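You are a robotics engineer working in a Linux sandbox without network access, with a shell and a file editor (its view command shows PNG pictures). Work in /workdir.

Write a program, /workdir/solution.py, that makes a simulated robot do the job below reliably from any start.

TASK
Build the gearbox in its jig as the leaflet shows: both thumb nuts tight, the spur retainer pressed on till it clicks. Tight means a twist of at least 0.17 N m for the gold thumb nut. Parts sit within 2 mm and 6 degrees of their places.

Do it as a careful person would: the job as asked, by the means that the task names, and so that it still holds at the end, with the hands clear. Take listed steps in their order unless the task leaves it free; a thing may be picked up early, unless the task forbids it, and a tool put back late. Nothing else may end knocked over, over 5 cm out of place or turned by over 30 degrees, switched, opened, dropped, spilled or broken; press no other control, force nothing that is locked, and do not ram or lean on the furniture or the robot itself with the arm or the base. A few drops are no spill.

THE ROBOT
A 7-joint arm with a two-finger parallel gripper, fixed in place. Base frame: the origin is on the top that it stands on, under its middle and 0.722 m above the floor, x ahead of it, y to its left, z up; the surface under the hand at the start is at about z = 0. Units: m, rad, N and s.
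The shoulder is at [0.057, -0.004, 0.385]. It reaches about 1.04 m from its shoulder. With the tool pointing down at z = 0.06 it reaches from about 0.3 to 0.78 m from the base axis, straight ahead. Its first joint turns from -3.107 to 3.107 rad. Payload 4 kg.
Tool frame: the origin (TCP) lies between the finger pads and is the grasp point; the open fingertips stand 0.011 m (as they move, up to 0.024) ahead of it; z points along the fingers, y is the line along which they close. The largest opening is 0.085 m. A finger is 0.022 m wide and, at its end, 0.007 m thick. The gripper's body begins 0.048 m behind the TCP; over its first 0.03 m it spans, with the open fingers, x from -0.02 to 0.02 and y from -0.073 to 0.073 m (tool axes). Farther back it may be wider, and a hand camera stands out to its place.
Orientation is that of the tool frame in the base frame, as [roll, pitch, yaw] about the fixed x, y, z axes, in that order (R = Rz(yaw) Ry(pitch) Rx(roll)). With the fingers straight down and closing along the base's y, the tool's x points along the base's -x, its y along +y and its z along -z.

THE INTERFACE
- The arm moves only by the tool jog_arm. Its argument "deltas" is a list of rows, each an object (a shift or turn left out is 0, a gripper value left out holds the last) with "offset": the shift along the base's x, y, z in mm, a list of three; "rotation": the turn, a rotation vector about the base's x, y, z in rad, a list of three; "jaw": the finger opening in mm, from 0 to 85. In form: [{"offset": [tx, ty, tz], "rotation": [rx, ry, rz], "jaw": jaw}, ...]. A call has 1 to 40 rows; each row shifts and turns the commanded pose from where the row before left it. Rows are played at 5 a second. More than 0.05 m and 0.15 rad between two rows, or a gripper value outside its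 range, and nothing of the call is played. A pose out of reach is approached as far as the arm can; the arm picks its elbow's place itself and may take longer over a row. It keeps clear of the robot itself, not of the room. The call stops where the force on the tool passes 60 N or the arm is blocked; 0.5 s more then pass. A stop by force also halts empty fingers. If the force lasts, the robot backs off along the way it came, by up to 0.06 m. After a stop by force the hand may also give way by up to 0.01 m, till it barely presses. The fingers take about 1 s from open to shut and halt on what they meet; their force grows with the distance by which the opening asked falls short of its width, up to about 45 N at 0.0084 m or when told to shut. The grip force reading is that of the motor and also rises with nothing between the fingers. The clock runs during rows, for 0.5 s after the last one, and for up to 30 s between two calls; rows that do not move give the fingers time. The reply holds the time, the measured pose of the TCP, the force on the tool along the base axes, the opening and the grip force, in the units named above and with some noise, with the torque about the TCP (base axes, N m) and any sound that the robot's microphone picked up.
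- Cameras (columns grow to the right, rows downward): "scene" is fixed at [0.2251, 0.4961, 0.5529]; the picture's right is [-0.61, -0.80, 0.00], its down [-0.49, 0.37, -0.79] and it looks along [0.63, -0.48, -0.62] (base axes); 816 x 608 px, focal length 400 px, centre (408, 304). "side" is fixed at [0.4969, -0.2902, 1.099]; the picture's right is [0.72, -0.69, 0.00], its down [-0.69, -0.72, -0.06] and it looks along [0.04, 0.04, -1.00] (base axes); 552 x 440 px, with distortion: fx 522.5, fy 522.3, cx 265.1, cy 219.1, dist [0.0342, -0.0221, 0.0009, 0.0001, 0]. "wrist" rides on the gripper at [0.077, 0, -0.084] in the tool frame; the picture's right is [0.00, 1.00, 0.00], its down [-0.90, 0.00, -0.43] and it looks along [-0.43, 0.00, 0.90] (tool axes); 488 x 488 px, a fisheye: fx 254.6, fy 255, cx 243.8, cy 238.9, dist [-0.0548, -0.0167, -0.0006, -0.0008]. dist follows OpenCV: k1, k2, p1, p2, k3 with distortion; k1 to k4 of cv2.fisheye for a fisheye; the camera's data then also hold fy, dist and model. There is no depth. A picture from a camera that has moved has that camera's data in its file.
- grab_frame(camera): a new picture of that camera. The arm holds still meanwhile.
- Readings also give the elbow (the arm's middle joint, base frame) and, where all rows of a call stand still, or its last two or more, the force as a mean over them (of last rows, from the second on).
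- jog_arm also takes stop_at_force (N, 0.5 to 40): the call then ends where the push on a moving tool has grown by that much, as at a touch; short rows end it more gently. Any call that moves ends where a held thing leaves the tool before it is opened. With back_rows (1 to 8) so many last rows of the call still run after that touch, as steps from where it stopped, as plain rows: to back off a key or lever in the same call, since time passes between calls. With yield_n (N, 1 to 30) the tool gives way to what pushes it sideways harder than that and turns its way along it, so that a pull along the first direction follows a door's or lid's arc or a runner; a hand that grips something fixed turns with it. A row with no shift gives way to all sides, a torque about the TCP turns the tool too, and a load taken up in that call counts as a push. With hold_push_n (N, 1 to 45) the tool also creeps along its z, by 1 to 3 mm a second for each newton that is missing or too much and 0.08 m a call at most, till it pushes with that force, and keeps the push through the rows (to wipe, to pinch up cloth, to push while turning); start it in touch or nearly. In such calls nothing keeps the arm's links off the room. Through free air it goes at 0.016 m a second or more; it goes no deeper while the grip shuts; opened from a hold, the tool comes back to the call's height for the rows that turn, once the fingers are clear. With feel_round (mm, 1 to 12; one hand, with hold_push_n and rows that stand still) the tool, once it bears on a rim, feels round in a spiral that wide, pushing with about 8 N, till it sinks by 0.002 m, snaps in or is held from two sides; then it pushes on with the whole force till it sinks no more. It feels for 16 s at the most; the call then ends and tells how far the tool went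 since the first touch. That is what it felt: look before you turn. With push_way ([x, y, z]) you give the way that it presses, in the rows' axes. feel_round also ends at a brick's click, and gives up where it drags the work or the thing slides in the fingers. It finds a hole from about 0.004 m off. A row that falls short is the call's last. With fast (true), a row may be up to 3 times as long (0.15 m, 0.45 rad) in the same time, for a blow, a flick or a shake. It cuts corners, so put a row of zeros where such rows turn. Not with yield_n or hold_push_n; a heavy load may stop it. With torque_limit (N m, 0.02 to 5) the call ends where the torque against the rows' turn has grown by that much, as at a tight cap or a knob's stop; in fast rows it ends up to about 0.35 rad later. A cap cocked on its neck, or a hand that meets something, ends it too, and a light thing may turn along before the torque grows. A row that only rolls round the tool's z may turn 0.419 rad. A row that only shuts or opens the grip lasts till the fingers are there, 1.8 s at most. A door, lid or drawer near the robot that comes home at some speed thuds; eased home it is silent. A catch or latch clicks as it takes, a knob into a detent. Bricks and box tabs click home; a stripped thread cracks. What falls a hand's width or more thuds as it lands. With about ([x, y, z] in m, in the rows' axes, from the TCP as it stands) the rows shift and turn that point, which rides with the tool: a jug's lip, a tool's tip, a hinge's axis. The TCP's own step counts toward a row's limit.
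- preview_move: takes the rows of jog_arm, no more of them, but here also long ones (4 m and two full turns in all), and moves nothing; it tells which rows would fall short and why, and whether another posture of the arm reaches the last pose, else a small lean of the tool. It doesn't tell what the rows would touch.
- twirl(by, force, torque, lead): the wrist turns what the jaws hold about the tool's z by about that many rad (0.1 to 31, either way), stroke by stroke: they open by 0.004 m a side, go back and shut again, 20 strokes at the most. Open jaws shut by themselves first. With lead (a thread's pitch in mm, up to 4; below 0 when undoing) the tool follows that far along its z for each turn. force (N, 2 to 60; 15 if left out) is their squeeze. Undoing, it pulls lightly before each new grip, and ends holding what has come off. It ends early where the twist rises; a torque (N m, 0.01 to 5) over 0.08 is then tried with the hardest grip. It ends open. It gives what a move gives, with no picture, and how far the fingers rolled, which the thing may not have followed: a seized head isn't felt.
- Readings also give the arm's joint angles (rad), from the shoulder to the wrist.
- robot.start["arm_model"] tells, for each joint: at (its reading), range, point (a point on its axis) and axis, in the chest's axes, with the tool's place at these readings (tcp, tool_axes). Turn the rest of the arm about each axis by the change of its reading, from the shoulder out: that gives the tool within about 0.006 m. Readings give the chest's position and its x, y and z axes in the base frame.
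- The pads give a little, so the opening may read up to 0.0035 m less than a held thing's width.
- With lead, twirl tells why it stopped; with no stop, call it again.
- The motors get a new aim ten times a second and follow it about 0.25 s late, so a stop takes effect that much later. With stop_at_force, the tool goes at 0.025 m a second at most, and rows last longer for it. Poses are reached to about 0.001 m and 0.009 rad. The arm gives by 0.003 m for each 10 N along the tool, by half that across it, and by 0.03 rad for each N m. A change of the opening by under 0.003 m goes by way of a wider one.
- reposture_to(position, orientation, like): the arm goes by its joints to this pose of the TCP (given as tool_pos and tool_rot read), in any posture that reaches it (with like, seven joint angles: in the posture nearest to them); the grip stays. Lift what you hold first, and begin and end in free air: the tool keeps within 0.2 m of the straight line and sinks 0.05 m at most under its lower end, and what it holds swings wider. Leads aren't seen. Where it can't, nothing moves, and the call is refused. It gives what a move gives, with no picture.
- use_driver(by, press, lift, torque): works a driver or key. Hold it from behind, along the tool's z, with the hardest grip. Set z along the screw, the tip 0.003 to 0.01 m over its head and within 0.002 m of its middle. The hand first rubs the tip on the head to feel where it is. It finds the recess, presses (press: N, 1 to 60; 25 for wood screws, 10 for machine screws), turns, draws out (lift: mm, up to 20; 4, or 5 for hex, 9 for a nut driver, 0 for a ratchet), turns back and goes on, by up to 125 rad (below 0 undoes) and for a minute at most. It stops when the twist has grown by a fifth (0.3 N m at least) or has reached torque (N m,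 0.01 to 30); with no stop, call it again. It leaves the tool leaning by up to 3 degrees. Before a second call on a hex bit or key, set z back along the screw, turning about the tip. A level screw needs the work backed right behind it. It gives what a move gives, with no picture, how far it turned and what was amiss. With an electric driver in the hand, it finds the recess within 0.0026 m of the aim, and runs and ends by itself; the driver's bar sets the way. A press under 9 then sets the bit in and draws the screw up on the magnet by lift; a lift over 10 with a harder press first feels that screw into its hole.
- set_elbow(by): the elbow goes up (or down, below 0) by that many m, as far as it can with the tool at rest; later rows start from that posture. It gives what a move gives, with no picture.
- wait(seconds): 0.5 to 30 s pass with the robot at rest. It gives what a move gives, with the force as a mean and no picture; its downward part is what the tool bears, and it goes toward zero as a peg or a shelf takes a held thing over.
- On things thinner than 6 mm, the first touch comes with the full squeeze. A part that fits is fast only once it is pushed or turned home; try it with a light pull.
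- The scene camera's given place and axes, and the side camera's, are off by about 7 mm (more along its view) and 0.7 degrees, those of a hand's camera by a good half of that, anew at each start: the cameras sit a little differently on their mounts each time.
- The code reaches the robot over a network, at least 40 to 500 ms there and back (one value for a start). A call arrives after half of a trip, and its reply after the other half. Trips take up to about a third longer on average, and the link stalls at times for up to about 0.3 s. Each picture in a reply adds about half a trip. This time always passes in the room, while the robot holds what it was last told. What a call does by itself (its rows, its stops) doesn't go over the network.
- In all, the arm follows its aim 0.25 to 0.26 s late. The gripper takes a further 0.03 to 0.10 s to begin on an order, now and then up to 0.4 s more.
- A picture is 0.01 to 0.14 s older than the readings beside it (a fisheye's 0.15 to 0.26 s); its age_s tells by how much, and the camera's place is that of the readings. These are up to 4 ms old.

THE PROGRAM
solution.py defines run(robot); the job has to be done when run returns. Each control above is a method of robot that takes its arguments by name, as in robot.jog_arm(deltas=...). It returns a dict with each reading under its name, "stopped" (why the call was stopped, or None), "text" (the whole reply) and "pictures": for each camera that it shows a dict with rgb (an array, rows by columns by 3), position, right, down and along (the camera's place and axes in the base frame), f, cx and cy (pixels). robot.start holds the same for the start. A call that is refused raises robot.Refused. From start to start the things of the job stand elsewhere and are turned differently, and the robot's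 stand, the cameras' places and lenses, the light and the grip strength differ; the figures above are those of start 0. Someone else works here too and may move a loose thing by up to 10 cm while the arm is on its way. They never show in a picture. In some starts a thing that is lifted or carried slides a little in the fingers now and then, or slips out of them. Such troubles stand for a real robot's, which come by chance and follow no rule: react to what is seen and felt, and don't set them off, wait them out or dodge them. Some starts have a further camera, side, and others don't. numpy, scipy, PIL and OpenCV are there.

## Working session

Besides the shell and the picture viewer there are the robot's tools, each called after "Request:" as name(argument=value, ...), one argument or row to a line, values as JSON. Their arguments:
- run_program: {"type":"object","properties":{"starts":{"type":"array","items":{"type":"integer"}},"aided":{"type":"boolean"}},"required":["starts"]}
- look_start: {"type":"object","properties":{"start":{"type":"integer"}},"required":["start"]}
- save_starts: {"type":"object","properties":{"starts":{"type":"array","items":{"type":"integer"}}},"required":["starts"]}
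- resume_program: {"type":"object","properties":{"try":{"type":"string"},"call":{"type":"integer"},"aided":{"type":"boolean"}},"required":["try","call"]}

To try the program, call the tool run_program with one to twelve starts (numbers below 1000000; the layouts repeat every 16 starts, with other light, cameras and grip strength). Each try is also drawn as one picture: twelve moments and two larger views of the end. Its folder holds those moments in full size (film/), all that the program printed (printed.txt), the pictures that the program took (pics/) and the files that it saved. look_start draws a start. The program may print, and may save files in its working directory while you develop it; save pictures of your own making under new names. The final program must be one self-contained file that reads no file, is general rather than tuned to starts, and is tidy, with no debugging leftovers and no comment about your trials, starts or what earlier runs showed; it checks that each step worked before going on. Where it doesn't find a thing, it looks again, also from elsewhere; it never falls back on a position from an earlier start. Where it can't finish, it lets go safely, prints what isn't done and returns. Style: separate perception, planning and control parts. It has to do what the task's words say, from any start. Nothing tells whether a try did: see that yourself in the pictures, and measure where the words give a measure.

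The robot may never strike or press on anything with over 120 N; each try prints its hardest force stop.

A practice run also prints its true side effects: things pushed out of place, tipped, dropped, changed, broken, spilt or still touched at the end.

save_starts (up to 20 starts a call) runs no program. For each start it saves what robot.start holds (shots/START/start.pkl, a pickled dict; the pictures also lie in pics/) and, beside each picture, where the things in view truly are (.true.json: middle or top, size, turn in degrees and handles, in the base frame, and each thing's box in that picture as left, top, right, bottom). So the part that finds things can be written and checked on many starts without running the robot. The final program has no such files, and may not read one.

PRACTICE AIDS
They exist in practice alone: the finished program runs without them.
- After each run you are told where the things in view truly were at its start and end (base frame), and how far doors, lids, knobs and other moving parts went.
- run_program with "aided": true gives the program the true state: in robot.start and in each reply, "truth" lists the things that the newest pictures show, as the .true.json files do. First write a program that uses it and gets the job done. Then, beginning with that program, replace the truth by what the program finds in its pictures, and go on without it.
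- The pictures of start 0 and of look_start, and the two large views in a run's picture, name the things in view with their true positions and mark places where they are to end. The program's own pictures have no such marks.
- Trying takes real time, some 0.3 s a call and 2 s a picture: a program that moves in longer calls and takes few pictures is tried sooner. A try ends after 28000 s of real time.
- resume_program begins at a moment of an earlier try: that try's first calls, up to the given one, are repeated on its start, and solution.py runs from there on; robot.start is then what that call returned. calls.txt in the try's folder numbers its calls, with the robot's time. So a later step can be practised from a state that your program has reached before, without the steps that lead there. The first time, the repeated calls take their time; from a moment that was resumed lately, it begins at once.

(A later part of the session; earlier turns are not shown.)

Request:
run_program(
  starts=[0,2,7,10,14,19,20,24,25,27,28,31],
  aided=true,
)

```text
start 0: the program ran to its end; ended at 1587 s after 656 calls; force stops 0; side effects: none; picture: runs/015_start0/film.png
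truly, at the start (base frame, m): gearbox case middle [0.661, -0.125, 0.026], turned -28.0 degrees; small red bearing middle [0.529, -0.005, 0.004], turned -92.0 degrees; large blue bearing middle [0.34, -0.088, 0.004], turned 179.0 degrees; small red bearing middle [0.347, -0.026, 0.004], turned -150.0 degrees; large blue bearing middle [0.495, -0.24, 0.004], turned 83.0 degrees; idler pin middle [0.583, -0.036, 0.011], turned -126.0 degrees; top shaft middle [0.72, -0.465, 0.031], turned -32.0 degrees; differential gear middle [0.716, -0.358, 0.021], turned -55.0 degrees; idler gear middle [0.617, -0.43, 0.006], turned 4.0 degrees; gearbox cover middle [0.447, 0.082, 0.016], turned -50.0 degrees; slipper plate middle [0.591, -0.317, 0.004], turned -59.0 degrees; yellow spur gear middle [0.749, -0.269, 0.004], turned 108.0 degrees; gold thumb nut middle [0.553, -0.442, 0.006], turned -175.0 degrees; gold thumb nut middle [0.991, -0.21, 0.006], turned 83.0 degrees; spur retainer middle [0.423, -0.093, 0.007], turned -64.0 degrees
truly, at the end (base frame, m): gearbox case middle [0.592, -0.174, 0.038], turned -45.0 degrees; small red bearing middle [0.568, -0.149, 0.025], turned -96.0 degrees; large blue bearing middle [0.616, -0.196, 0.052], turned -173.0 degrees; small red bearing middle [0.568, -0.15, 0.052], turned -150.0 degrees; large blue bearing middle [0.615, -0.196, 0.025], turned 83.0 degrees; idler pin middle [0.587, -0.169, 0.032], turned -126.0 degrees; top shaft middle [0.568, -0.15, 0.052], turned -29.0 degrees; differential gear middle [0.616, -0.196, 0.042], turned -97.0 degrees; idler gear middle [0.587, -0.169, 0.035], turned -46.0 degrees; gearbox cover middle [0.592, -0.174, 0.036], turned -45.0 degrees; slipper plate middle [0.568, -0.15, 0.06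], turned -33.0 degrees; yellow spur gear middle [0.568, -0.15, 0.068], turned 105.0 degrees; gold thumb nut middle [0.647, -0.228, 0.054], turned -91.0 degrees; gold thumb nut middle [0.537, -0.119, 0.054], turned 49.0 degrees; spur retainer middle [0.568, -0.15, 0.079], turned -64.0 degrees; gearbox leaflet middle [0.802, 0.038, 0.133], turned -39.0 degrees
gold thumb nut: the fingers did not get hold of it
The gearbox is built.

start 2: the program ran to its end; ended at 1716 s after 680 calls; force stops 0; side effects: none; picture: runs/015_start2/film.png
truly, at the start (base frame, m): gearbox case middle [0.65, -0.198, 0.026], turned -24.0 degrees; small red bearing middle [0.395, -0.243, 0.004], turned 91.0 degrees; large blue bearing middle [0.299, -0.196, 0.004], turned -94.0 degrees; small red bearing middle [0.309, -0.395, 0.004], turned -169.0 degrees; large blue bearing middle [0.424, -0.192, 0.004], turned 33.0 degrees; top shaft middle [0.634, -0.52, 0.031], turned 56.0 degrees; differential gear middle [0.801, -0.468, 0.021], turned 52.0 degrees; idler gear middle [0.623, -0.456, 0.006], turned 59.0 degrees; gearbox cover middle [0.472, -0.047, 0.016], turned 148.0 degrees; slipper plate middle [0.849, -0.533, 0.004], turned 36.0 degrees; yellow spur gear middle [0.525, -0.488, 0.004], turned 135.0 degrees; gold thumb nut middle [0.498, -0.336, 0.006], turned -115.0 degrees; gold thumb nut middle [0.725, -0.34, 0.006], turned 11.0 degrees; spur retainer middle [0.433, -0.368, 0.007], turned -147.0 degrees
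truly, at the end (base frame, m): gearbox case middle [0.59, -0.316, 0.038], turned -46.0 degrees; small red bearing middle [0.567, -0.291, 0.025], turned 44.0 degrees; large blue bearing middle [0.614, -0.339, 0.052], turned -76.0 degrees; small red bearing middle [0.567, -0.292, 0.052], turned -151.0 degrees; large blue bearing middle [0.613, -0.339, 0.025], turned 9.0 degrees; top shaft middle [0.567, -0.291, 0.052], turned 61.0 degrees; differential gear middle [0.614, -0.339, 0.042], turned 52.0 degrees; idler gear middle [0.585, -0.31, 0.035], turned -31.0 degrees; gearbox cover middle [0.59, -0.316, 0.036], turned -46.0 degrees; slipper plate middle [0.567, -0.291, 0.06], turned 74.0 degrees; yellow spur gear middle [0.567, -0.291, 0.068], turned 133.0 degrees; gold thumb nut middle [0.644, -0.371, 0.054], turned -179.0 degrees; gold thumb nut middle [0.537, -0.26, 0.054], turned 28.0 degrees; spur retainer middle [0.567, -0.291, 0.079], turned -139.0 degrees; gearbox leaflet middle [0.843, -0.121, 0.133], turned -44.0 degrees
spur retainer: the fingers did not get hold of it
The gearbox is built.

start 7: the program ran to its end; ended at 557 s after 327 calls; force stops 0; side effects: none; picture: runs/015_start7/film.png
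truly, at the start (base frame, m): gearbox case middle [0.493, 0.397, 0.026], turned -18.0 degrees; small red bearing middle [0.372, 0.183, 0.004], turned 116.0 degrees; large blue bearing middle [0.472, 0.216, 0.004], turned 136.0 degrees; small red bearing middle [0.152, 0.302, 0.004], turned 105.0 degrees; large blue bearing middle [0.221, 0.303, 0.004], turned -149.0 degrees; top shaft middle [0.771, 0.208, 0.031], turned 30.0 degrees; differential gear middle [0.681, 0.095, 0.021], turned 63.0 degrees; idler gear middle [0.626, 0.349, 0.006], turned -80.0 degrees; gearbox cover middle [0.248, 0.466, 0.016], turned 2.0 degrees; slipper plate middle [0.655, 0.232, 0.004], turned 33.0 degrees; yellow spur gear middle [0.784, 0.389, 0.004], turned 38.0 degrees; gold thumb nut middle [0.563, 0.152, 0.006], turned -67.0 degrees; gold thumb nut middle [0.706, 0.341, 0.006], turned 95.0 degrees; spur retainer middle [0.292, 0.124, 0.007], turned 158.0 degrees; new rotor middle [-0.015, 0.365, 0.057], turned 0.0 degrees; gearbox leaflet middle [0.457, 0.61, 0.133], turned 0.0 degrees
truly, at the end (base frame, m): gearbox case middle [0.44, 0.294, 0.038], turned -1.0 degrees; small red bearing middle [-0.193, 0.119, 0.011], turned 8.0 degrees; large blue bearing middle [0.473, 0.294, 0.025], turned 155.0 degrees; small red bearing middle [0.152, 0.302, 0.004], turned 105.0 degrees; large blue bearing middle [0.221, 0.303, 0.004], turned -149.0 degrees; top shaft middle [0.771, 0.208, 0.031], turned 30.0 degrees; differential gear middle [0.681, 0.095, 0.021], turned 63.0 degrees; idler gear middle [0.626, 0.349, 0.006], turned -80.0 degrees; gearbox cover middle [0.248, 0.466, 0.016], turned 2.0 degrees; slipper plate middle [0.655, 0.232, 0.004], turned 33.0 degrees;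 yellow spur gear middle [0.784, 0.389, 0.004], turned 38.0 degrees; gold thumb nut middle [0.563, 0.152, 0.006], turned -67.0 degrees; gold thumb nut middle [0.706, 0.341, 0.006], turned 95.0 degrees; spur retainer middle [0.292, 0.124, 0.007], turned 158.0 degrees
small red bearing: it slipped out of the fingers
small red bearing: it was not found
small red bearing: it was not found
Stopped because the small red bearing could not be built in. Not built in: small red bearing, idler pin, idler gear, differential gear, top shaft, gearbox cover, gold thumb nut, gold thumb nut, large blue bearing, small red bearing, slipper plate, yellow spur gear, spur retainer.

start 10: the program ran to its end; ended at 145 s after 71 calls; force stops 0; side effects: none; picture: runs/015_start10/film.png
truly, at the start (base frame, m): gearbox case middle [0.524, -0.088, 0.026], turned -134.0 degrees; small red bearing middle [0.469, 0.168, 0.004], turned 175.0 degrees; large blue bearing middle [0.586, 0.088, 0.004], turned -158.0 degrees; small red bearing middle [0.282, 0.113, 0.004], turned -178.0 degrees; large blue bearing middle [0.583, 0.244, 0.004], turned -121.0 degrees; top shaft middle [0.259, -0.365, 0.031], turned 48.0 degrees; differential gear middle [0.211, -0.189, 0.021], turned -41.0 degrees; idler gear middle [0.258, -0.017, 0.006], turned 56.0 degrees; gearbox cover middle [0.451, 0.308, 0.016], turned 51.0 degrees; slipper plate middle [0.415, 0.145, 0.004], turned -123.0 degrees; yellow spur gear middle [0.179, -0.255, 0.004], turned -135.0 degrees; gold thumb nut middle [0.273, -0.12, 0.006], turned -148.0 degrees; gold thumb nut middle [0.472, -0.219, 0.006], turned 39.0 degrees; spur retainer middle [0.482, 0.099, 0.007], turned -145.0 degrees; new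 rotor middle [0.764, 0.247, 0.057], turned -135.0 degrees; end bell middle [0.803, 0.4, 0.09], turned -135.0 degrees
truly, at the end (base frame, m): gearbox case middle [0.524, -0.088, 0.026], turned -134.0 degrees; small red bearing middle [0.469, 0.168, 0.004], turned 175.0 degrees; large blue bearing middle [0.586, 0.088, 0.004], turned -158.0 degrees; small red bearing middle [0.282, 0.113, 0.004], turned -178.0 degrees; large blue bearing middle [0.583, 0.244, 0.004], turned -121.0 degrees; top shaft middle [0.259, -0.365, 0.031], turned 48.0 degrees; differential gear middle [0.211, -0.189, 0.021], turned -41.0 degrees; idler gear middle [0.258, -0.017, 0.006], turned 56.0 degrees; gearbox cover middle [0.451, 0.308, 0.016], turned 51.0 degrees; slipper plate middle [0.415, 0.145, 0.004], turned -123.0 degrees; yellow spur gear middle [0.179, -0.255, 0.004], turned -135.0 degrees; gold thumb nut middle [0.273, -0.12, 0.006], turned -148.0 degrees; gold thumb nut middle [0.472, -0.219, 0.006], turned 39.0 degrees; spur retainer middle [0.482, 0.099, 0.007], turned -145.0 degrees; end bell middle [0.803, 0.4, 0.09], turned -135.0 degrees; lock ring middle [0.803, 0.4, 0.077], turned -135.0 degrees
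Stopped because the arm was held up on its way. Not built in: gearbox case, large blue bearing, small red bearing, idler pin, idler gear, differential gear, top shaft, gearbox cover, gold thumb nut, gold thumb nut, large blue bearing, small red bearing, slipper plate, yellow spur gear, spur retainer.

start 14: the program ran to its end; ended at 1265 s after 611 calls; force stops 0; side effects: none; picture: runs/015_start14/film.png
truly, at the start (base frame, m): gearbox case middle [0.684, -0.064, 0.026], turned -44.0 degrees; small red bearing middle [0.365, -0.296, 0.004], turned 61.0 degrees; large blue bearing middle [0.717, -0.275, 0.004], turned -126.0 degrees; small red bearing middle [0.403, 0.014, 0.004], turned 129.0 degrees; large blue bearing middle [0.409, -0.083, 0.004], turned 87.0 degrees; idler pin middle [0.453, -0.298, 0.011], turned 4.0 degrees; top shaft middle [0.545, -0.495, 0.031], turned 116.0 degrees; differential gear middle [0.788, -0.324, 0.021], turned 17.0 degrees; idler gear middle [0.68, -0.333, 0.006], turned 109.0 degrees; gearbox cover middle [0.51, 0.078, 0.016], turned -178.0 degrees; slipper plate middle [0.824, -0.448, 0.004], turned -128.0 degrees; yellow spur gear middle [0.697, -0.436, 0.004], turned -134.0 degrees; gold thumb nut middle [0.49, -0.27, 0.006], turned 112.0 degrees; gold thumb nut middle [0.463, -0.222, 0.006], turned 79.0 degrees; spur retainer middle [0.28, -0.168, 0.007], turned 145.0 degrees; gearbox leaflet middle [0.791, 0.081, 0.133], turned -44.0 degrees
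truly, at the end (base frame, m): gearbox case middle [0.592, -0.173, 0.038], turned -44.0 degrees; small red bearing middle [0.567, -0.15, 0.025], turned 42.0 degrees; large blue bearing middle [0.615, -0.196, 0.025], turned -134.0 degrees; small red bearing middle [0.567, -0.15, 0.052], turned 115.0 degrees; large blue bearing middle [0.615, -0.196, 0.052], turned 124.0 degrees; idler pin middle [0.586, -0.169, 0.032], turned 3.0 degrees; top shaft middle [0.567, -0.15, 0.052], turned 116.0 degrees; differential gear middle [0.615, -0.196, 0.042], turned -5.0 degrees; idler gear middle [0.586, -0.169, 0.035], turned 61.0 degrees; gearbox cover middle [0.591, -0.173, 0.036], turned -44.0 degrees; slipper plate middle [0.567, -0.15, 0.06], turned -125.0 degrees; yellow spur gear middle [0.567, -0.15, 0.068], turned -137.0 degrees; gold thumb nut middle [0.537, -0.119, 0.054], turned 90.0 degrees; gold thumb nut middle [0.646, -0.227, 0.054], turned 84.0 degrees; spur retainer middle [0.567, -0.15, 0.079], turned 147.0 degrees; gearbox leaflet middle [0.791, 0.081, 0.133], turned -44.0 degrees
small red bearing: it slipped out of the fingers
The gearbox is built.

start 19: the program ran to its end; ended at 1528 s after 746 calls; force stops 0; side effects: none; picture: runs/015_start19/film.png
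truly, at the start (base frame, m): gearbox case middle [0.079, -0.648, 0.026], turned -153.0 degrees; small red bearing middle [0.329, -0.36, 0.004], turned -104.0 degrees; large blue bearing middle [0.12, -0.362, 0.004], turned 42.0 degrees; small red bearing middle [0.339, -0.434, 0.004], turned 130.0 degrees; large blue bearing middle [0.256, -0.714, 0.004], turned -133.0 degrees; top shaft middle [0.274, -0.839, 0.031], turned -75.0 degrees; differential gear middle [0.311, -0.595, 0.021], turned -104.0 degrees; idler gear middle [0.312, -0.692, 0.006], turned 27.0 degrees; gearbox cover middle [0.26, -0.263, 0.016], turned -172.0 degrees; slipper plate middle [0.062, -0.43, 0.004], turned -96.0 degrees; yellow spur gear middle [0.176, -0.791, 0.004], turned -14.0 degrees; gold thumb nut middle [0.199, -0.695, 0.006], turned -108.0 degrees; gold thumb nut middle [0.156, -0.491, 0.006], turned 20.0 degrees; spur retainer middle [0.096, -0.307, 0.007], turned -95.0 degrees
truly, at the end (base frame, m): gearbox case middle [0.245, -0.542, 0.038], turned -91.0 degrees; small red bearing middle [0.245, -0.507, 0.052], turned -95.0 degrees; large blue bearing middle [0.244, -0.575, 0.052], turned 20.0 degrees; small red bearing middle [0.245, -0.507, 0.025], turned 106.0 degrees; large blue bearing middle [0.244, -0.575, 0.025], turned -132.0 degrees; top shaft middle [0.245, -0.507, 0.052], turned -86.0 degrees; differential gear middle [0.244, -0.574, 0.042], turned -108.0 degrees; idler gear middle [0.245, -0.535, 0.035], turned 105.0 degrees; gearbox cover middle [0.245, -0.541, 0.036], turned -91.0 degrees; slipper plate middle [0.245, -0.507, 0.06], turned -135.0 degrees; yellow spur gear middle [0.245, -0.507, 0.068], turned -21.0 degrees; gold thumb nut middle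 [0.246, -0.465, 0.054], turned -129.0 degrees; gold thumb nut middle [0.244, -0.619, 0.054], turned -52.0 degrees; spur retainer middle [0.245, -0.507, 0.079], turned -90.0 degrees; gearbox leaflet middle [0.527, -0.661, 0.133], turned -83.0 degrees
differential gear: it slipped out of the fingers
top shaft: it slipped out of the fingers
top shaft: it slipped out of the fingers
gold thumb nut: it slipped out of the fingers
The gearbox is built.

start 20: the program ran to its end; ended at 627 s after 332 calls; force stops 0; side effects: none; picture: runs/015_start20/film.png
truly, at the start (base frame, m): gearbox case middle [0.561, 0.056, 0.026], turned -36.0 degrees; small red bearing middle [0.351, 0.067, 0.004], turned -34.0 degrees; large blue bearing middle [0.637, -0.04, 0.004], turned -27.0 degrees; small red bearing middle [0.493, -0.193, 0.004], turned 66.0 degrees; large blue bearing middle [0.365, -0.195, 0.004], turned 106.0 degrees; idler pin middle [0.85, -0.145, 0.011], turned -158.0 degrees; top shaft middle [0.427, -0.163, 0.031], turned -137.0 degrees; differential gear middle [0.65, -0.059, 0.021], turned 43.0 degrees; idler gear middle [0.705, -0.337, 0.006], turned -17.0 degrees; gearbox cover middle [0.392, 0.191, 0.016], turned 97.0 degrees; slipper plate middle [0.407, -0.011, 0.004], turned 11.0 degrees; yellow spur gear middle [0.541, -0.326, 0.004], turned 85.0 degrees; gold thumb nut middle [0.744, -0.262, 0.006], turned -178.0 degrees; gold thumb nut middle [0.674, -0.222, 0.006], turned 110.0 degrees; spur retainer middle [0.222, -0.162, 0.007], turned 120.0 degrees; gearbox leaflet middle [0.761, 0.104, 0.133], turned -48.0 degrees
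truly, at the end (base frame, m): gearbox case middle [0.521, -0.104, 0.038], turned -44.0 degrees; small red bearing middle [0.351, 0.067, 0.004], turned -34.0 degrees; large blue bearing middle [0.637, -0.04, 0.004], turned -27.0 degrees; small red bearing middle [0.497, -0.08, 0.025], turned 38.0 degrees; large blue bearing middle [0.545, -0.127, 0.025], turned 94.0 degrees; idler pin middle [0.85, -0.145, 0.011], turned -158.0 degrees; top shaft middle [0.427, -0.163, 0.031], turned -137.0 degrees; differential gear middle [0.65, -0.059, 0.021], turned 43.0 degrees; idler gear middle [0.705, -0.337, 0.006], turned -17.0 degrees; gearbox cover middle [0.392, 0.191, 0.016], turned 97.0 degrees; slipper plate middle [0.407, -0.011, 0.004], turned 11.0 degrees; yellow spur gear middle [0.541, -0.326, 0.004], turned 85.0 degrees; gold thumb nut middle [0.744, -0.262, 0.006], turned -178.0 degrees; gold thumb nut middle [0.674, -0.222, 0.006], turned 110.0 degrees; spur retainer middle [0.222, -0.162, 0.007], turned 120.0 degrees; gearbox leaflet middle [0.761, 0.104, 0.133], turned -48.0 degrees
idler pin: the hand met something on the way
idler pin: the hand met something on the way
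idler pin: the hand met something on the way
idler pin: the hand met something on the way
idler pin: the hand met something on the way
idler pin: the hand met something on the way
idler pin: the hand met something on the way
idler pin: the hand met something on the way
Stopped because the idler pin could not be built in. Not built in: idler pin, idler gear, differential gear, top shaft, gearbox cover, gold thumb nut, gold thumb nut, large blue bearing, small red bearing, slipper plate, yellow spur gear, spur retainer.

start 24: the program ran to its end; ended at 422 s after 203 calls; force stops 0; side effects: none; picture: runs/015_start24/film.png
truly, at the start (base frame, m): gearbox case middle [0.361, 0.323, 0.026], turned 0.0 degrees; small red bearing middle [0.406, 0.045, 0.004], turned 154.0 degrees; large blue bearing middle [0.239, 0.094, 0.004], turned 164.0 degrees; small red bearing middle [0.336, -0.027, 0.004], turned -112.0 degrees; large blue bearing middle [0.272, 0.218, 0.004], turned -109.0 degrees; idler pin middle [0.486, 0.248, 0.011], turned -78.0 degrees; top shaft middle [0.753, 0.124, 0.031], turned 57.0 degrees; differential gear middle [0.675, 0.033, 0.021], turned -62.0 degrees; idler gear middle [0.463, 0.058, 0.006], turned -72.0 degrees; gearbox cover middle [0.159, 0.318, 0.016], turned 151.0 degrees; slipper plate middle [0.773, 0.407, 0.004], turned 6.0 degrees; yellow spur gear middle [0.691, 0.2, 0.004], turned -38.0 degrees; gold thumb nut middle [0.503, 0.296, 0.006], turned -171.0 degrees; gold thumb nut middle [0.624, 0.225, 0.006], turned 72.0 degrees; spur retainer middle [0.398, 0.097, 0.007], turned -73.0 degrees
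truly, at the end (base frame, m): gearbox case middle [0.42, 0.267, 0.031], turned -8.0 degrees; small red bearing middle [0.406, 0.045, 0.004], turned 154.0 degrees; large blue bearing middle [0.239, 0.094, 0.004], turned 164.0 degrees; small red bearing middle [0.336, -0.027, 0.004], turned -112.0 degrees; large blue bearing middle [0.272, 0.218, 0.004], turned -109.0 degrees; idler pin middle [0.497, 0.274, 0.004], turned -76.0 degrees; top shaft middle [0.753, 0.124, 0.031], turned 57.0 degrees; differential gear middle [0.675, 0.033, 0.021], turned -62.0 degrees; idler gear middle [0.463, 0.058, 0.006], turned -72.0 degrees; gearbox cover middle [0.159, 0.318, 0.016], turned 151.0 degrees; slipper plate middle [0.773, 0.407, 0.004], turned 6.0 degrees; yellow spur gear middle [0.691, 0.2, 0.004], turned -38.0 degrees; gold thumb nut middle [0.503, 0.297, 0.006], turned -171.0 degrees; gold thumb nut middle [0.624, 0.225, 0.006], turned 72.0 degrees; spur retainer middle [0.398, 0.097, 0.007], turned -73.0 degrees; gearbox leaflet middle [0.478, 0.483, 0.133], turned -2.0 degrees
gearbox case: it slipped out of the fingers
gearbox case: there is no room to take hold of it
gearbox case: there is no room to take hold of it
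gearbox case: there is no room to take hold of it
gearbox case: there is no room to take hold of it
gearbox case: there is no room to take hold of it
gearbox case: there is no room to take hold of it
gearbox case: there is no room to take hold of it
Stopped because the gearbox case could not be built in. Not built in: gearbox case, large blue bearing, small red bearing, idler pin, idler gear, differential gear, top shaft, gearbox cover, gold thumb nut, gold thumb nut, large blue bearing, small red bearing, slipper plate, yellow spur gear, spur retainer.

start 25: the program ran to its end; ended at 1900 s after 669 calls; force stops 0; side effects: none; picture: runs/015_start25/film.png
truly, at the start (base frame, m): gearbox case middle [0.419, 0.238, 0.026], turned 112.0 degrees; small red bearing middle [0.357, 0.465, 0.004], turned -78.0 degrees; large blue bearing middle [0.163, 0.197, 0.004], turned 128.0 degrees; small red bearing middle [0.138, 0.417, 0.004], turned 151.0 degrees; large blue bearing middle [0.18, 0.324, 0.004], turned 105.0 degrees; idler pin middle [0.221, 0.181, 0.011], turned 67.0 degrees; top shaft middle [0.329, -0.019, 0.008], turned 93.0 degrees; differential gear middle [0.299, 0.087, 0.021], turned -3.0 degrees; idler gear middle [0.133, 0.13, 0.006], turned 138.0 degrees; gearbox cover middle [0.381, 0.561, 0.016], turned -27.0 degrees; slipper plate middle [0.225, 0.061, 0.004], turned 40.0 degrees; yellow spur gear middle [0.251, -0.065, 0.004], turned 16.0 degrees; gold thumb nut middle [0.354, 0.085, 0.006], turned -124.0 degrees; gold thumb nut middle [0.176, -0.028, 0.006], turned -144.0 degrees; spur retainer middle [0.192, 0.379, 0.007], turned -108.0 degrees; gearbox leaflet middle [0.609, 0.259, 0.133], turned -88.0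 degrees
truly, at the end (base frame, m): gearbox case middle [0.294, 0.26, 0.038], turned -90.0 degrees; small red bearing middle [0.295, 0.294, 0.025], turned -126.0 degrees; large blue bearing middle [0.163, 0.197, 0.004], turned 128.0 degrees; small red bearing middle [0.138, 0.417, 0.004], turned 151.0 degrees; large blue bearing middle [0.294, 0.226, 0.025], turned 79.0 degrees; top shaft middle [0.295, 0.294, 0.052], turned 82.0 degrees; differential gear middle [0.295, 0.226, 0.042], turned -30.0 degrees; idler gear middle [0.294, 0.267, 0.035], turned 95.0 degrees; gearbox cover middle [0.294, 0.26, 0.036], turned -90.0 degrees; slipper plate middle [0.225, 0.061, 0.004], turned 40.0 degrees; yellow spur gear middle [0.251, -0.065, 0.004], turned 16.0 degrees; gold thumb nut middle [0.294, 0.183, 0.054], turned 173.0 degrees; gold thumb nut middle [0.295, 0.337, 0.054], turned 171.0 degrees; spur retainer middle [0.192, 0.379, 0.007], turned -108.0 degrees
gold thumb nut: it did not come tight
gold thumb nut: it was not found

start 27: the program ran to its end; ended at 1610 s after 668 calls; force stops 0; side effects: none; picture: runs/015_start27/film.png
truly, at the start (base frame, m): gearbox case middle [0.686, -0.074, 0.026], turned 144.0 degrees; small red bearing middle [0.42, -0.257, 0.004], turned -83.0 degrees; large blue bearing middle [0.48, -0.049, 0.004], turned -93.0 degrees; small red bearing middle [0.396, -0.187, 0.004], turned 162.0 degrees; large blue bearing middle [0.572, -0.278, 0.004], turned 88.0 degrees; idler pin middle [0.859, -0.386, 0.011], turned 108.0 degrees; top shaft middle [0.534, -0.316, 0.031], turned -5.0 degrees; differential gear middle [0.719, -0.308, 0.021], turned 49.0 degrees; idler gear middle [0.893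, -0.411, 0.006], turned -47.0 degrees; gearbox cover middle [0.537, 0.077, 0.016], turned -61.0 degrees; slipper plate middle [0.822, -0.461, 0.004], turned 163.0 degrees; yellow spur gear middle [0.794, -0.327, 0.004], turned 124.0 degrees; gold thumb nut middle [0.567, -0.384, 0.006], turned -35.0 degrees; gold thumb nut middle [0.747, -0.437, 0.006], turned 48.0 degrees; spur retainer middle [0.423, -0.029, 0.007], turned -105.0 degrees; new rotor middle [0.354, 0.163, 0.057], turned -45.0 degrees
truly, at the end (base frame, m): gearbox case middle [0.627, -0.21, 0.038], turned -45.0 degrees; small red bearing middle [0.603, -0.185, 0.025], turned -106.0 degrees; large blue bearing middle [0.65, -0.233, 0.052], turned -67.0 degrees; small red bearing middle [0.603, -0.185, 0.052], turned 171.0 degrees; large blue bearing middle [0.65, -0.233, 0.025], turned 84.0 degrees; idler pin middle [0.622, -0.205, 0.032], turned 113.0 degrees; top shaft middle [0.603, -0.185, 0.052], turned -1.0 degrees; differential gear middle [0.65, -0.233, 0.042], turned 55.0 degrees; idler gear middle [0.622, -0.204, 0.035], turned -51.0 degrees; gearbox cover middle [0.627, -0.21, 0.036], turned -45.0 degrees; slipper plate middle [0.603, -0.185, 0.06], turned 165.0 degrees; yellow spur gear middle [0.603, -0.185, 0.068], turned 119.0 degrees; gold thumb nut middle [0.681, -0.265, 0.054], turned -85.0 degrees; gold thumb nut middle [0.573, -0.155, 0.054], turned 47.0 degrees; spur retainer middle [0.603, -0.185, 0.079], turned -108.0 degrees; gearbox leaflet middle [0.845, 0.023, 0.133], turned -46.0 degrees
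The gearbox is built.

start 28: the program ran to its end; ended at 1446 s after 652 calls; force stops 0; side effects: none; picture: runs/015_start28/film.png
truly, at the start (base frame, m): gearbox case middle [0.324, -0.536, 0.026], turned 66.0 degrees; small red bearing middle [0.215, -0.338, 0.004], turned -32.0 degrees; large blue bearing middle [0.368, -0.304, 0.004], turned 29.0 degrees; small red bearing middle [0.293, -0.296, 0.004], turned 62.0 degrees; large blue bearing middle [0.136, -0.352, 0.004], turned -79.0 degrees; idler pin middle [0.142, -0.488, 0.011], turned 77.0 degrees; top shaft middle [0.273, -0.349, 0.031], turned -147.0 degrees; differential gear middle [0.031, -0.759, 0.021], turned -160.0 degrees; idler gear middle [0.256, -0.824, 0.006], turned -141.0 degrees; gearbox cover middle [-0.001, -0.41, 0.016], turned -79.0 degrees; slipper plate middle [0.107, -0.759, 0.004], turned -107.0 degrees; yellow spur gear middle [0.042, -0.609, 0.004], turned 39.0 degrees; gold thumb nut middle [0.131, -0.816, 0.006], turned 47.0 degrees; gold thumb nut middle [0.075, -0.463, 0.006], turned -18.0 degrees; spur retainer middle [0.234, -0.269, 0.007], turned 18.0 degrees; new rotor middle [0.265, -0.085, 0.057], turned -90.0 degrees
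truly, at the end (base frame, m): gearbox case middle [0.195, -0.541, 0.038], turned -89.0 degrees; small red bearing middle [0.195, -0.508, 0.025], turned -58.0 degrees; large blue bearing middle [0.196, -0.574, 0.052], turned 40.0 degrees; large blue bearing middle [0.196, -0.574, 0.025], turned -98.0 degrees; idler pin middle [0.196, -0.534, 0.032], turned 91.0 degrees; top shaft middle [0.195, -0.508, 0.052], turned -147.0 degrees; differential gear middle [0.196, -0.575, 0.042], turned -164.0 degrees; idler gear middle [0.196, -0.534, 0.035], turned -149.0 degrees; gearbox cover middle [0.195, -0.542, 0.036], turned -89.0 degrees; slipper plate middle [0.195, -0.508, 0.06], turned -106.0 degrees; yellow spur gear middle [0.195, -0.508, 0.068], turned 35.0 degrees; gold thumb nut middle [0.195, -0.464, 0.054], turned 31.0 degrees; gold thumb nut middle [0.196, -0.618, 0.054], turned -99.0 degrees; spur retainer middle [0.194, -0.508, 0.079], turned 20.0 degrees; gearbox leaflet middle [0.511, -0.49, 0.133], turned -88.0 degrees
large blue bearing: it slipped out of the fingers
The gearbox is built.

start 31: the program ran to its end; ended at 1337 s after 649 calls; force stops 0; side effects: none; picture: runs/015_start31/film.png
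truly, at the start (base frame, m): gearbox case middle [0.587, -0.019, 0.026], turned -49.0 degrees; small red bearing middle [0.529, -0.288, 0.004], turned 146.0 degrees; large blue bearing middle [0.303, -0.021, 0.004], turned -91.0 degrees; small red bearing middle [0.731, -0.061, 0.004], turned 88.0 degrees; large blue bearing middle [0.379, 0.01, 0.004], turned 52.0 degrees; idler pin middle [0.429, -0.184, 0.011], turned 178.0 degrees; top shaft middle [0.413, -0.272, 0.031], turned -133.0 degrees; differential gear middle [0.671, -0.217, 0.021], turned 155.0 degrees; idler gear middle [0.786, -0.341, 0.006], turned -115.0 degrees; gearbox cover middle [0.238, -0.171, 0.016], turned 105.0 degrees; slipper plate middle [0.456, -0.001, 0.004], turned 38.0 degrees; yellow spur gear middle [0.476, -0.243, 0.004], turned 19.0 degrees; gold thumb nut middle [0.717, -0.444, 0.006], turned -144.0 degrees; gold thumb nut middle [0.644, -0.382, 0.006], turned -34.0 degrees; spur retainer middle [0.377, -0.092, 0.007], turned 135.0 degrees; gearbox leaflet middle [0.84, 0.026, 0.133], turned -46.0 degrees
truly, at the end (base frame, m): gearbox case middle [0.556, -0.138, 0.038], turned -45.0 degrees; small red bearing middle [0.532, -0.114, 0.025], turned 125.0 degrees; large blue bearing middle [0.579, -0.161, 0.052], turned -93.0 degrees; small red bearing middle [0.532, -0.114, 0.052], turned 91.0 degrees; large blue bearing middle [0.579, -0.161, 0.025], turned 45.0 degrees; top shaft middle [0.532, -0.114, 0.052], turned -127.0 degrees; differential gear middle [0.579, -0.161, 0.042], turned 155.0 degrees; idler gear middle [0.551, -0.133, 0.035], turned -124.0 degrees; gearbox cover middle [0.556, -0.138, 0.036], turned -44.0 degrees; slipper plate middle [0.532,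 -0.114, 0.06], turned 35.0 degrees; yellow spur gear middle [0.532, -0.114, 0.068], turned 66.0 degrees; gold thumb nut middle [0.501, -0.084, 0.054], turned -135.0 degrees; gold thumb nut middle [0.611, -0.192, 0.054], turned -43.0 degrees; spur retainer middle [0.532, -0.114, 0.079], turned 121.0 degrees; gearbox leaflet middle [0.84, 0.026, 0.133], turned -46.0 degrees
spur retainer: it is not where it was seen
The gearbox is built.
```

```bash
cd /workdir; echo ---10; cat runs/015_start10/log.txt | cut -c1-260 | tail -12; echo ---20; sed -n '/===== 3/,$p' runs/015_start20/log.txt | cut -c1-220 | head -40; grep "idler pin" runs/015_start20/log.txt | head -5 | cut -c1-220
```

```text
---10
  85.6 mapped jig [391.8 -25.5  12. ] -135.0 bare 0 cpu 7
 143.8 !! Stopped because the arm was held up on its way. Not built in: gearbox case, large blue bearing, small red bearing, idler pin, idler gear, differential gear, top shaft, gearbox cover, gold thumb nut, gold thumb nut, large blue bearing, small red beari
 144.9 end cpu 52
---20
 426.7 ===== 3 idler pin call 236 cpu 80
 426.7  plan direct False w 8 lean 0 tip 9.5 q [-0.4  1.2  0.   1.2 -0.8  0.8  2. ]
 438.3   refit #57 confirm True idler pin s0.67 at [ 712.4 -106.6    6.2] tilt 31 ERR [-137.6   38.4   -4.8] ttilt 0
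 442.8   creep False [-2.3 -3.6  7.9] F [-1.3  0.6  1.2]
 443.9 !! idler pin: the hand met something on the way
 463.2  inspect #59 idler pin True guess [ 712.3 -107.1    6.5] 0.00 | idler pin s0.52 at [ 712.1 -106.9    6.2] tilt 31 ERR [-137.9   38.1   -4.8] ttilt 0
 463.2  plan direct False w 8 lean 0 tip 9.5 q [-0.4  1.2  0.   1.2 -0.8  0.8 -1.2]
 467.8   refit #60 confirm True idler pin s0.50 at [ 712.5 -108.3    6.2] tilt 31 ERR [-137.5   36.7   -4.8] ttilt 0
 471.9   creep False [-2.1 -3.6  7.6] F [-0.3 -1.1  1. ]
 472.9 !! idler pin: the hand met something on the way
 490.6  inspect #62 idler pin True guess [ 712.  -107.     6.5] 0.00 | idler pin s0.50 at [ 713.2 -105.8    3.9] tilt 31 ERR [-136.8   39.2   -7.1] ttilt 0
 490.6  plan direct False w 8 lean 10 tip 9.5 q [-0.3  1.2  0.   1.1 -0.5  0.8 -1.7]
 494.1   refit #63 confirm True idler pin s0.57 at [ 713.5 -105.3    3.9] tilt 31 ERR [-136.5   39.7   -7.1] ttilt 0
 498.2   creep False [-0.4 -2.8  7.9] F [-0.9 -0.2  0.4]
 499.3 !! idler pin: the hand met something on the way
 507.4  inspect #65 idler pin True guess [ 713.1 -106.     4.2] 0.00 | idler pin s0.54 at [ 713.1 -105.8    3.9] tilt 31 ERR [-136.9   39.2   -7.1] ttilt 0
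 507.4  plan direct False w 8 lean 20 tip 9.5 q [-0.2  1.2  0.   1.2 -0.2  0.7 -1.6]
 511.6   refit #66 confirm True idler pin s0.66 at [ 713.3 -106.     3.9] tilt 31 ERR [-136.7   39.    -7.1] ttilt 0
 515.6   creep False [-1.2 -1.1  7.1] F [0.4 0.5 2.1]
 516.8 !! idler pin: the hand met something on the way
 524.8  inspect #68 idler pin True guess [ 713.  -105.9    4.2] 0.00 | idler pin s0.53 at [ 713.  -105.8    3.9] tilt 31 ERR [-137.    39.2   -7.1] ttilt 0
 524.8  plan direct False w 8 lean 0 tip 14.0 q [-0.4  1.2  0.   1.2 -0.8  0.8 -0.8]
 529.3   refit #69 confirm True idler pin s0.53 at [ 713.3 -105.1    3.9] tilt 31 ERR [-136.7   39.9   -7.1] ttilt 0
 533.2   creep False [-1.9 -3.7  6.5] F [0.3 0.3 0.7]
 534.5 !! idler pin: the hand met something on the way
 553.3  inspect #71 idler pin True guess [ 712.9 -105.9    4.2] 0.00 | idler pin s0.51 at [ 713.3 -105.7    3.9] tilt 31 ERR [-136.7   39.3   -7.1] ttilt 0
 553.3  plan direct False w 8 lean 10 tip 9.5 q [-0.3  1.2  0.   1.1 -0.5  0.8  1.5]
 564.4   refit #72 confirm True idler pin s0.64 at [ 712.8 -106.5    3.9] tilt 31 ERR [-137.2   38.5   -7.1] ttilt 0
 568.5   creep False [-0.9 -2.9  7.7] F [0.3 0.3 0.3]
 569.6 !! idler pin: the hand met something on the way
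 584.5  inspect #74 idler pin True guess [ 713.2 -105.8    4.2] 0.00 | idler pin s0.52 at [ 713.2 -105.9    3.9] tilt 31 ERR [-136.8   39.1   -7.1] ttilt 0
 584.5  plan direct False w 8 lean 20 tip 9.5 q [-0.2  1.1  0.   1.2 -0.3  0.6  1.7]
 596.4   refit #75 confirm True idler pin s0.55 at [ 712.7 -105.5    3.9] tilt 31 ERR [-137.3   39.5   -7.1] ttilt 0
 600.4   creep False [-1.5 -1.2  8.2] F [-0.5  0.2  0.3]
 601.5 !! idler pin: the hand met something on the way
 616.2  inspect #77 idler pin True guess [ 713.1 -106.     4.2] 0.00 | idler pin s0.53 at [ 713.3 -106.     3.9] tilt 31 ERR [-136.7   39.    -7.1] ttilt 0
 616.2  plan direct False w 8 lean 10 tip 9.5 q [-0.3  1.3  0.   1.  -0.5  1.  -2. ]
 620.7   refit #78 confirm True idler pin s0.59 at [ 712.9 -106.1    3.9] tilt 31 ERR [-137.1   38.9   -7.1] ttilt 0
 624.7   creep False [-1.2 -2.8  6.3] F [ 2.6 -2.4 -0.9]
 625.8 !! idler pin: the hand met something on the way
 281.2  inspect #44 idler pin False guess [ 497.4 -184.6   11. ] 0.00 | idler pin s-0.09 at [ 490.7 -193.6   10.7] tilt 0 ERR [-359.3  -48.6   -0.3] ttilt 0
 294.3  inspect #46 idler pin True guess [ 710.8 -109.9   11. ] 0.39 | idler pin s0.54 at [ 712.3 -106.9    6.2] tilt 31 ERR [-137.7   38.1   -4.8] ttilt 0
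 426.7 ===== 3 idler pin call 236 cpu 80
 438.3   refit #57 confirm True idler pin s0.67 at [ 712.4 -106.6    6.2] tilt 31 ERR [-137.6   38.4   -4.8] ttilt 0
 443.9 !! idler pin: the hand met something on the way
```

```bash
cd /workdir; echo ---24; sed -n '/===== 0/,$p' runs/015_start24/log.txt | cut -c1-220 | head -16; echo ---7; sed -n '/===== 2/,$p' runs/015_start7/log.txt | cut -c1-220 | head -22; echo ---25; sed -n '/===== 8/,$p' runs/015_start25/log.txt | cut -c1-250 | head -70
```

```text
---24
 204.1 ===== 0 gearbox case call 92 cpu 62
 204.1  plan direct True w 16 lean 0 tip 10.2 q [ 0.8  0.9  0.   1.9 -0.   0.3 -0.8]
 215.2   refit #29 confirm True gearbox case s0.50 at [361.  322.6  25.5] tilt 0 ERR [-0.  -0.4 -0.5] ttilt 0 dyaw 0.1
 225.0   grasp True 16 16.0 30.3 F [-0.1  0.1  0.2]
 226.7   SLID reposture_to t 228.9 [-20.7 -71.5  36. ] tilt 17 open 0.0
 228.9 !! gearbox case: it slipped out of the fingers
 243.0  inspect #31 gearbox case False guess [401.1 258.6   4.5] 0.00 | gearbox case s0.12 at [402.4 268.2  25.5] tilt 0 ERR [-17.6   1.2  -5.5] ttilt 17 dyaw 7.3
 273.9  inspect #35 gearbox case False guess [361.  322.2   4.5] 0.43 | gearbox case s0.05 at [350.6 311.1  37.5] tilt 0 ERR [-69.4  44.1   6.5] ttilt 17 dyaw 2.1
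 357.6  inspect #49 gearbox case True guess [418.7 263.3  16.5] 0.18 | gearbox case s0.43 at [420.2 266.   31.7] tilt 15 ERR [ 0.2 -1.   0.7] ttilt 17 dyaw -0.3
 357.6 !! gearbox case: there is no room to take hold of it
 367.2  inspect #51 gearbox case True guess [420.1 260.5  11.4] 0.00 | gearbox case s0.46 at [420.4 266.1  31.7] tilt 15 ERR [ 0.4 -0.9  0.7] ttilt 17 dyaw -0.2
 367.2 !! gearbox case: there is no room to take hold of it
 377.4  inspect #53 gearbox case True guess [420.3 260.5  11.4] 0.00 | gearbox case s0.46 at [420.5 266.1  31.7] tilt 15 ERR [ 0.5 -0.9  0.7] ttilt 17 dyaw -0.2
 377.4 !! gearbox case: there is no room to take hold of it
 387.4  inspect #55 gearbox case True guess [420.4 260.6  11.4] 0.00 | gearbox case s0.48 at [420.5 266.2  31.7] tilt 15 ERR [ 0.5 -0.8  0.7] ttilt 17 dyaw -0.2
 387.4 !! gearbox case: there is no room to take hold of it
---7
 253.5 ===== 2 small red bearing call 147 cpu 65
 253.5  plan direct True w 22 lean 0 tip 3.6 q [ 0.5  0.9  0.   2.1 -0.   0.1 -1.4]
 259.8   refit #36 confirm True small red bearing s0.62 at [372.4 182.5   4. ] tilt 0 ERR [ 0.4 -0.5  0. ] ttilt 0
 269.0   grasp True 22 21.3 32.7 F [-0.2 -0.1  0.1]
 270.4   >> reposture_to stopped: the held thing left the tool F [0.4, 0.0, 0.9]
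 270.4   SLID reposture_to t 272.0 [ -4.9 111.2  38.3] tilt 83 open 0.0
 272.0 !! small red bearing: it slipped out of the fingers
 283.0  inspect #38 small red bearing False guess [386.7 227.4   4. ] 0.00 | small red bearing s0.05 at [370.8 238.9   9.5] tilt 37 ERR [218.8 -63.1   5.5] ttilt 0
 301.2  inspect #42 small red bearing False guess [371.9 182.5   4. ] 0.39 | small red bearing s0.01 at [362.9 192.7   4. ] tilt 0 ERR [ 210.9 -109.3    0. ] ttilt 0
 425.2 !! small red bearing: it was not found
 553.5 !! small red bearing: it was not found
 553.5 !! Stopped because the small red bearing could not be built in. Not built in: small red bearing, idler pin, idler gear, differential gear, top shaft, gearbox cover, gold thumb nut, gold thumb nut, large blue beari
 556.9 end cpu 84
---25
 651.9 ===== 8 gold thumb nut call 368 cpu 95
 651.9  plan direct True w 22 lean 0 tip 3.0 q [ 0.3  0.9  0.   2.3 -0.  -0.1 -0.5]
 661.0   refit #61 confirm True gold thumb nut s0.63 at [354.8  84.4   6. ] tilt 0 ERR [ 0.8 -0.6  0. ] ttilt 0
 669.0   creep True [-0.8  0.6 -0.9] F [0.  0.3 0.3]
 670.5   grasp True 22 21.7 26.0 F [-0.  -0.1 -0.1]
 685.0   touch [-0.3 -0.4  9.2] F [ 0.5  1.3 -0.6]
 692.2   gearbox #63 True 2 s0.46 play [1. 0.]  ERR [-0.   0.1 -0.5] ttilt 0 dyaw -0.6
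 692.2   refit #63 check_seated True gold thumb nut s0.61 at [295.8 181.   60. ] tilt 0 ERR [-0.2 -0.   0. ] ttilt 0
 702.3   >> twirl fingers rolled: 15.184 / strokes: 6 F [-0.4, 0.3, 0.2] q7 -1.35->-2.65 moved [-0.1  1.6 -2.2] None
 768.0   >> twirl fingers rolled: 15.882 / strokes: 6 F [0.0, -0.6, 0.2] q7 -2.60->-2.75 moved [ 0.   0.1 -2.6] None
 842.1   >> twirl fingers rolled: 8.378 / strokes: 6 F [-0.2, 0.7, 0.1] q7 -2.77->-1.42 moved [-3.1  3.6 -1.6] None
 912.0   >> twirl fingers rolled: 5.323 / strokes: 5 / stopped: the twist at the wrist rose to the torque asked for F [0.6, -0.2, 0.0] q7 -1.40->-0.92 moved [-2.1  1.  -0.9] the twist at the wrist rose to the torque asked for
 966.9   touch [-0.4  0.9  3.9] F [ 0.3 -0.2  0.7]
 969.6   press 9.0 {} [295.7 181.8  84.2] F [-0.6 -1.   8.9] open 12.0
 971.0 ===== 9 gold thumb nut call 423 cpu 97
 976.4   gearbox #65 True 2 s0.50 play [-0.5 -0.4]  ERR [ 0.6 -0.4 -0.5] ttilt 0 dyaw -0.0
 976.4  plan direct False w 22 lean 30 tip 3.0 q [-0.2  1.   0.   2.4 -0.   0.3  0. ]
 985.6   refit #66 confirm True gold thumb nut s0.71 at [177.3 -27.9   6. ] tilt 0 ERR [1.3 0.1 0. ] ttilt 0
 993.6   creep True [1.1 0.2 0.3] F [0.7 0.1 0. ]
 995.0   grasp True 22 21.3 26.0 F [-0.1  0.1  0.2]
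1009.1   touch [0.9 0.5 8. ] F [0.  0.9 0.1]
1020.5  inspect #68 gold thumb nut True guess [247.9 451.7   7.2] 0.00 | gold thumb nut s0.72 at [247. 452.   6.] tilt 0 ERR [-0. -0.  0.] ttilt 0
1020.5  plan direct True w 22 lean 0 tip 3.0 q [ 1.2  1.   0.   1.7 -0.   0.5 -2.1]
1026.7   refit #69 confirm True gold thumb nut s0.71 at [246.6 451.9   6. ] tilt 0 ERR [-0.4 -0.1  0. ] ttilt 0
1034.8   creep True [ 0.5  1.  -0.2] F [-0.7 -0.1 -0.7]
1036.2   grasp True 22 21.0 25.8 F [0.3 0.  0. ]
1047.1   touch [ 0.7  0.9 17.6] F [-0.4 -0.7 -0.3]
1047.1   >> jog_arm the tool went since the first touch: [-0.0024, 0.0009, -0.0035] F [1.6, -4.7, 9.5]
1047.1   SLID jog_arm t 1064.9 [ 1.5  0.6 -3.6] tilt 0 open 21.0
1064.9   press 9.0 {'feel_round': 3} [293.3 337.9  77.3] F [ 0.8 -1.4  7.3] open 21.0
1067.2   touch [0.1 0.1 5.4] F [ 2.  -1.4  0.6]
1074.2   gearbox #71 True 2 s0.48 play [-0.5  0.2]  ERR [-0.8  0.6 -0.5] ttilt 0 dyaw -0.0
1074.2   refit #71 check_seated True gold thumb nut s0.63 at [294.5 336.   60. ] tilt 0 ERR [0.5 0.  0. ] ttilt 0
1084.5   creep True [-0.1 -1.   0.4] F [0.  0.  0.5]
1084.5   >> twirl fingers rolled: 14.661 / strokes: 6 F [-1.1, 0.0, -0.4] q7 -1.74->-2.91 moved [-0.5  0.7 -1.7] None
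1147.1   >> twirl fingers rolled: 15.708 / strokes: 6 F [0.3, 0.4, -0.9] q7 -2.91->-2.88 moved [ 0.4 -0.4 -3.3] None
1221.8   >> twirl fingers rolled: 12.566 / strokes: 5 F [0.1, 0.1, -0.1] q7 -2.87->-2.87 moved [ 2.   0.4 -2. ] None
1286.2   >> twirl fingers rolled: 10.629 / strokes: 8 F [-0.1, -0.5, -0.5] q7 -2.88->-1.35 moved [ 2.  -0.5  1.8] None
1366.7   >> twirl fingers rolled: 8.482 / strokes: 9 F [-0.4, -0.3, -0.1] q7 -1.36->-2.58 moved [0.5 0.6 0.9] None
1444.0   >> twirl fingers rolled: 6.65 / strokes: 7 F [-0.4, 0.7, 0.1] q7 -2.55->-3.06 moved [ 0.2  0.7 -0.7] None
1517.6 !! gold thumb nut: it did not come tight
1517.6  inspect #71 gold thumb nut False guess [294.5 336.   61.2] 0.00 | gold thumb nut s0.72 at [247. 452.   6.] tilt 0 ERR [-47. 116. -54.] ttilt 0
1543.4  inspect #75 gold thumb nut False guess [354.   84.3   7.2] 0.75 | gold thumb nut s0.01 at [363.2  74.3   6. ] tilt 0 ERR [  69.2 -108.7  -48. ] ttilt 0
1556.3  inspect #77 gold thumb nut False guess [175.6 -27.7   7.2] 0.69 | gold thumb nut s0.02 at [168.8 -28.5   6. ] tilt 0 ERR [-125.2 -211.5  -48. ] ttilt 0
1564.9  inspect #79 gold thumb nut False guess [127.8 126.1  10.9] 0.26 | gold thumb nut s0.03 at [120.5 133.    6. ] tilt 0 ERR [-173.5  -50.   -48. ] ttilt 0
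1674.7  inspect #94 gold thumb nut False guess [303.9 181.6  67.2] 0.14 | gold thumb nut s0.21 at [294.4 182.3  66. ] tilt 180 ERR [ 0.4 -0.7 12. ] ttilt 0
1707.0  inspect #97 gold thumb nut False guess [260.1 -89.7  15.2] 0.14 | gold thumb nut s0.09 at [260.3 -86.3  18.9] tilt 90 ERR [ -33.7 -269.3  -35.1] ttilt 0
1743.2  inspect #100 gold thumb nut False guess [240.3 -88.5  15.2] 0.13 | gold thumb nut s0.11 at [242.9 -80.   17.5] tilt 15 ERR [ -51.1 -263.   -36.5] ttilt 0
1791.3   REFUSED reposture_to [0.041661729484829255, 0.37477087118560576, 0.19859891819994396] it found no way there; nothing moved
1850.1  inspect #114 gold thumb nut False guess [241.7 -42.   15.2] 0.14 | gold thumb nut s0.05 at [232.3 -55.4  18.9] tilt 90 ERR [ -61.7 -238.4  -35.1] ttilt 0
1864.6  inspect #116 gold thumb nut False guess [235.8 -46.6  15.2] 0.13 | gold thumb nut s0.10 at [252.  -64.5  18.9] tilt 90 ERR [ -42.  -247.5  -35.1] ttilt 0
1864.6 !! gold thumb nut: it was not found
1892.5  inspect #118 gold thumb nut False guess [241.7 -42.   15.2] 0.14 | gold thumb nut s0.05 at [247.8 -55.4  15.4] tilt 57 ERR [ -46.2 -238.4  -38.6] ttilt 0
1898.9 !! LIMIT
1898.9 end cpu 135
```

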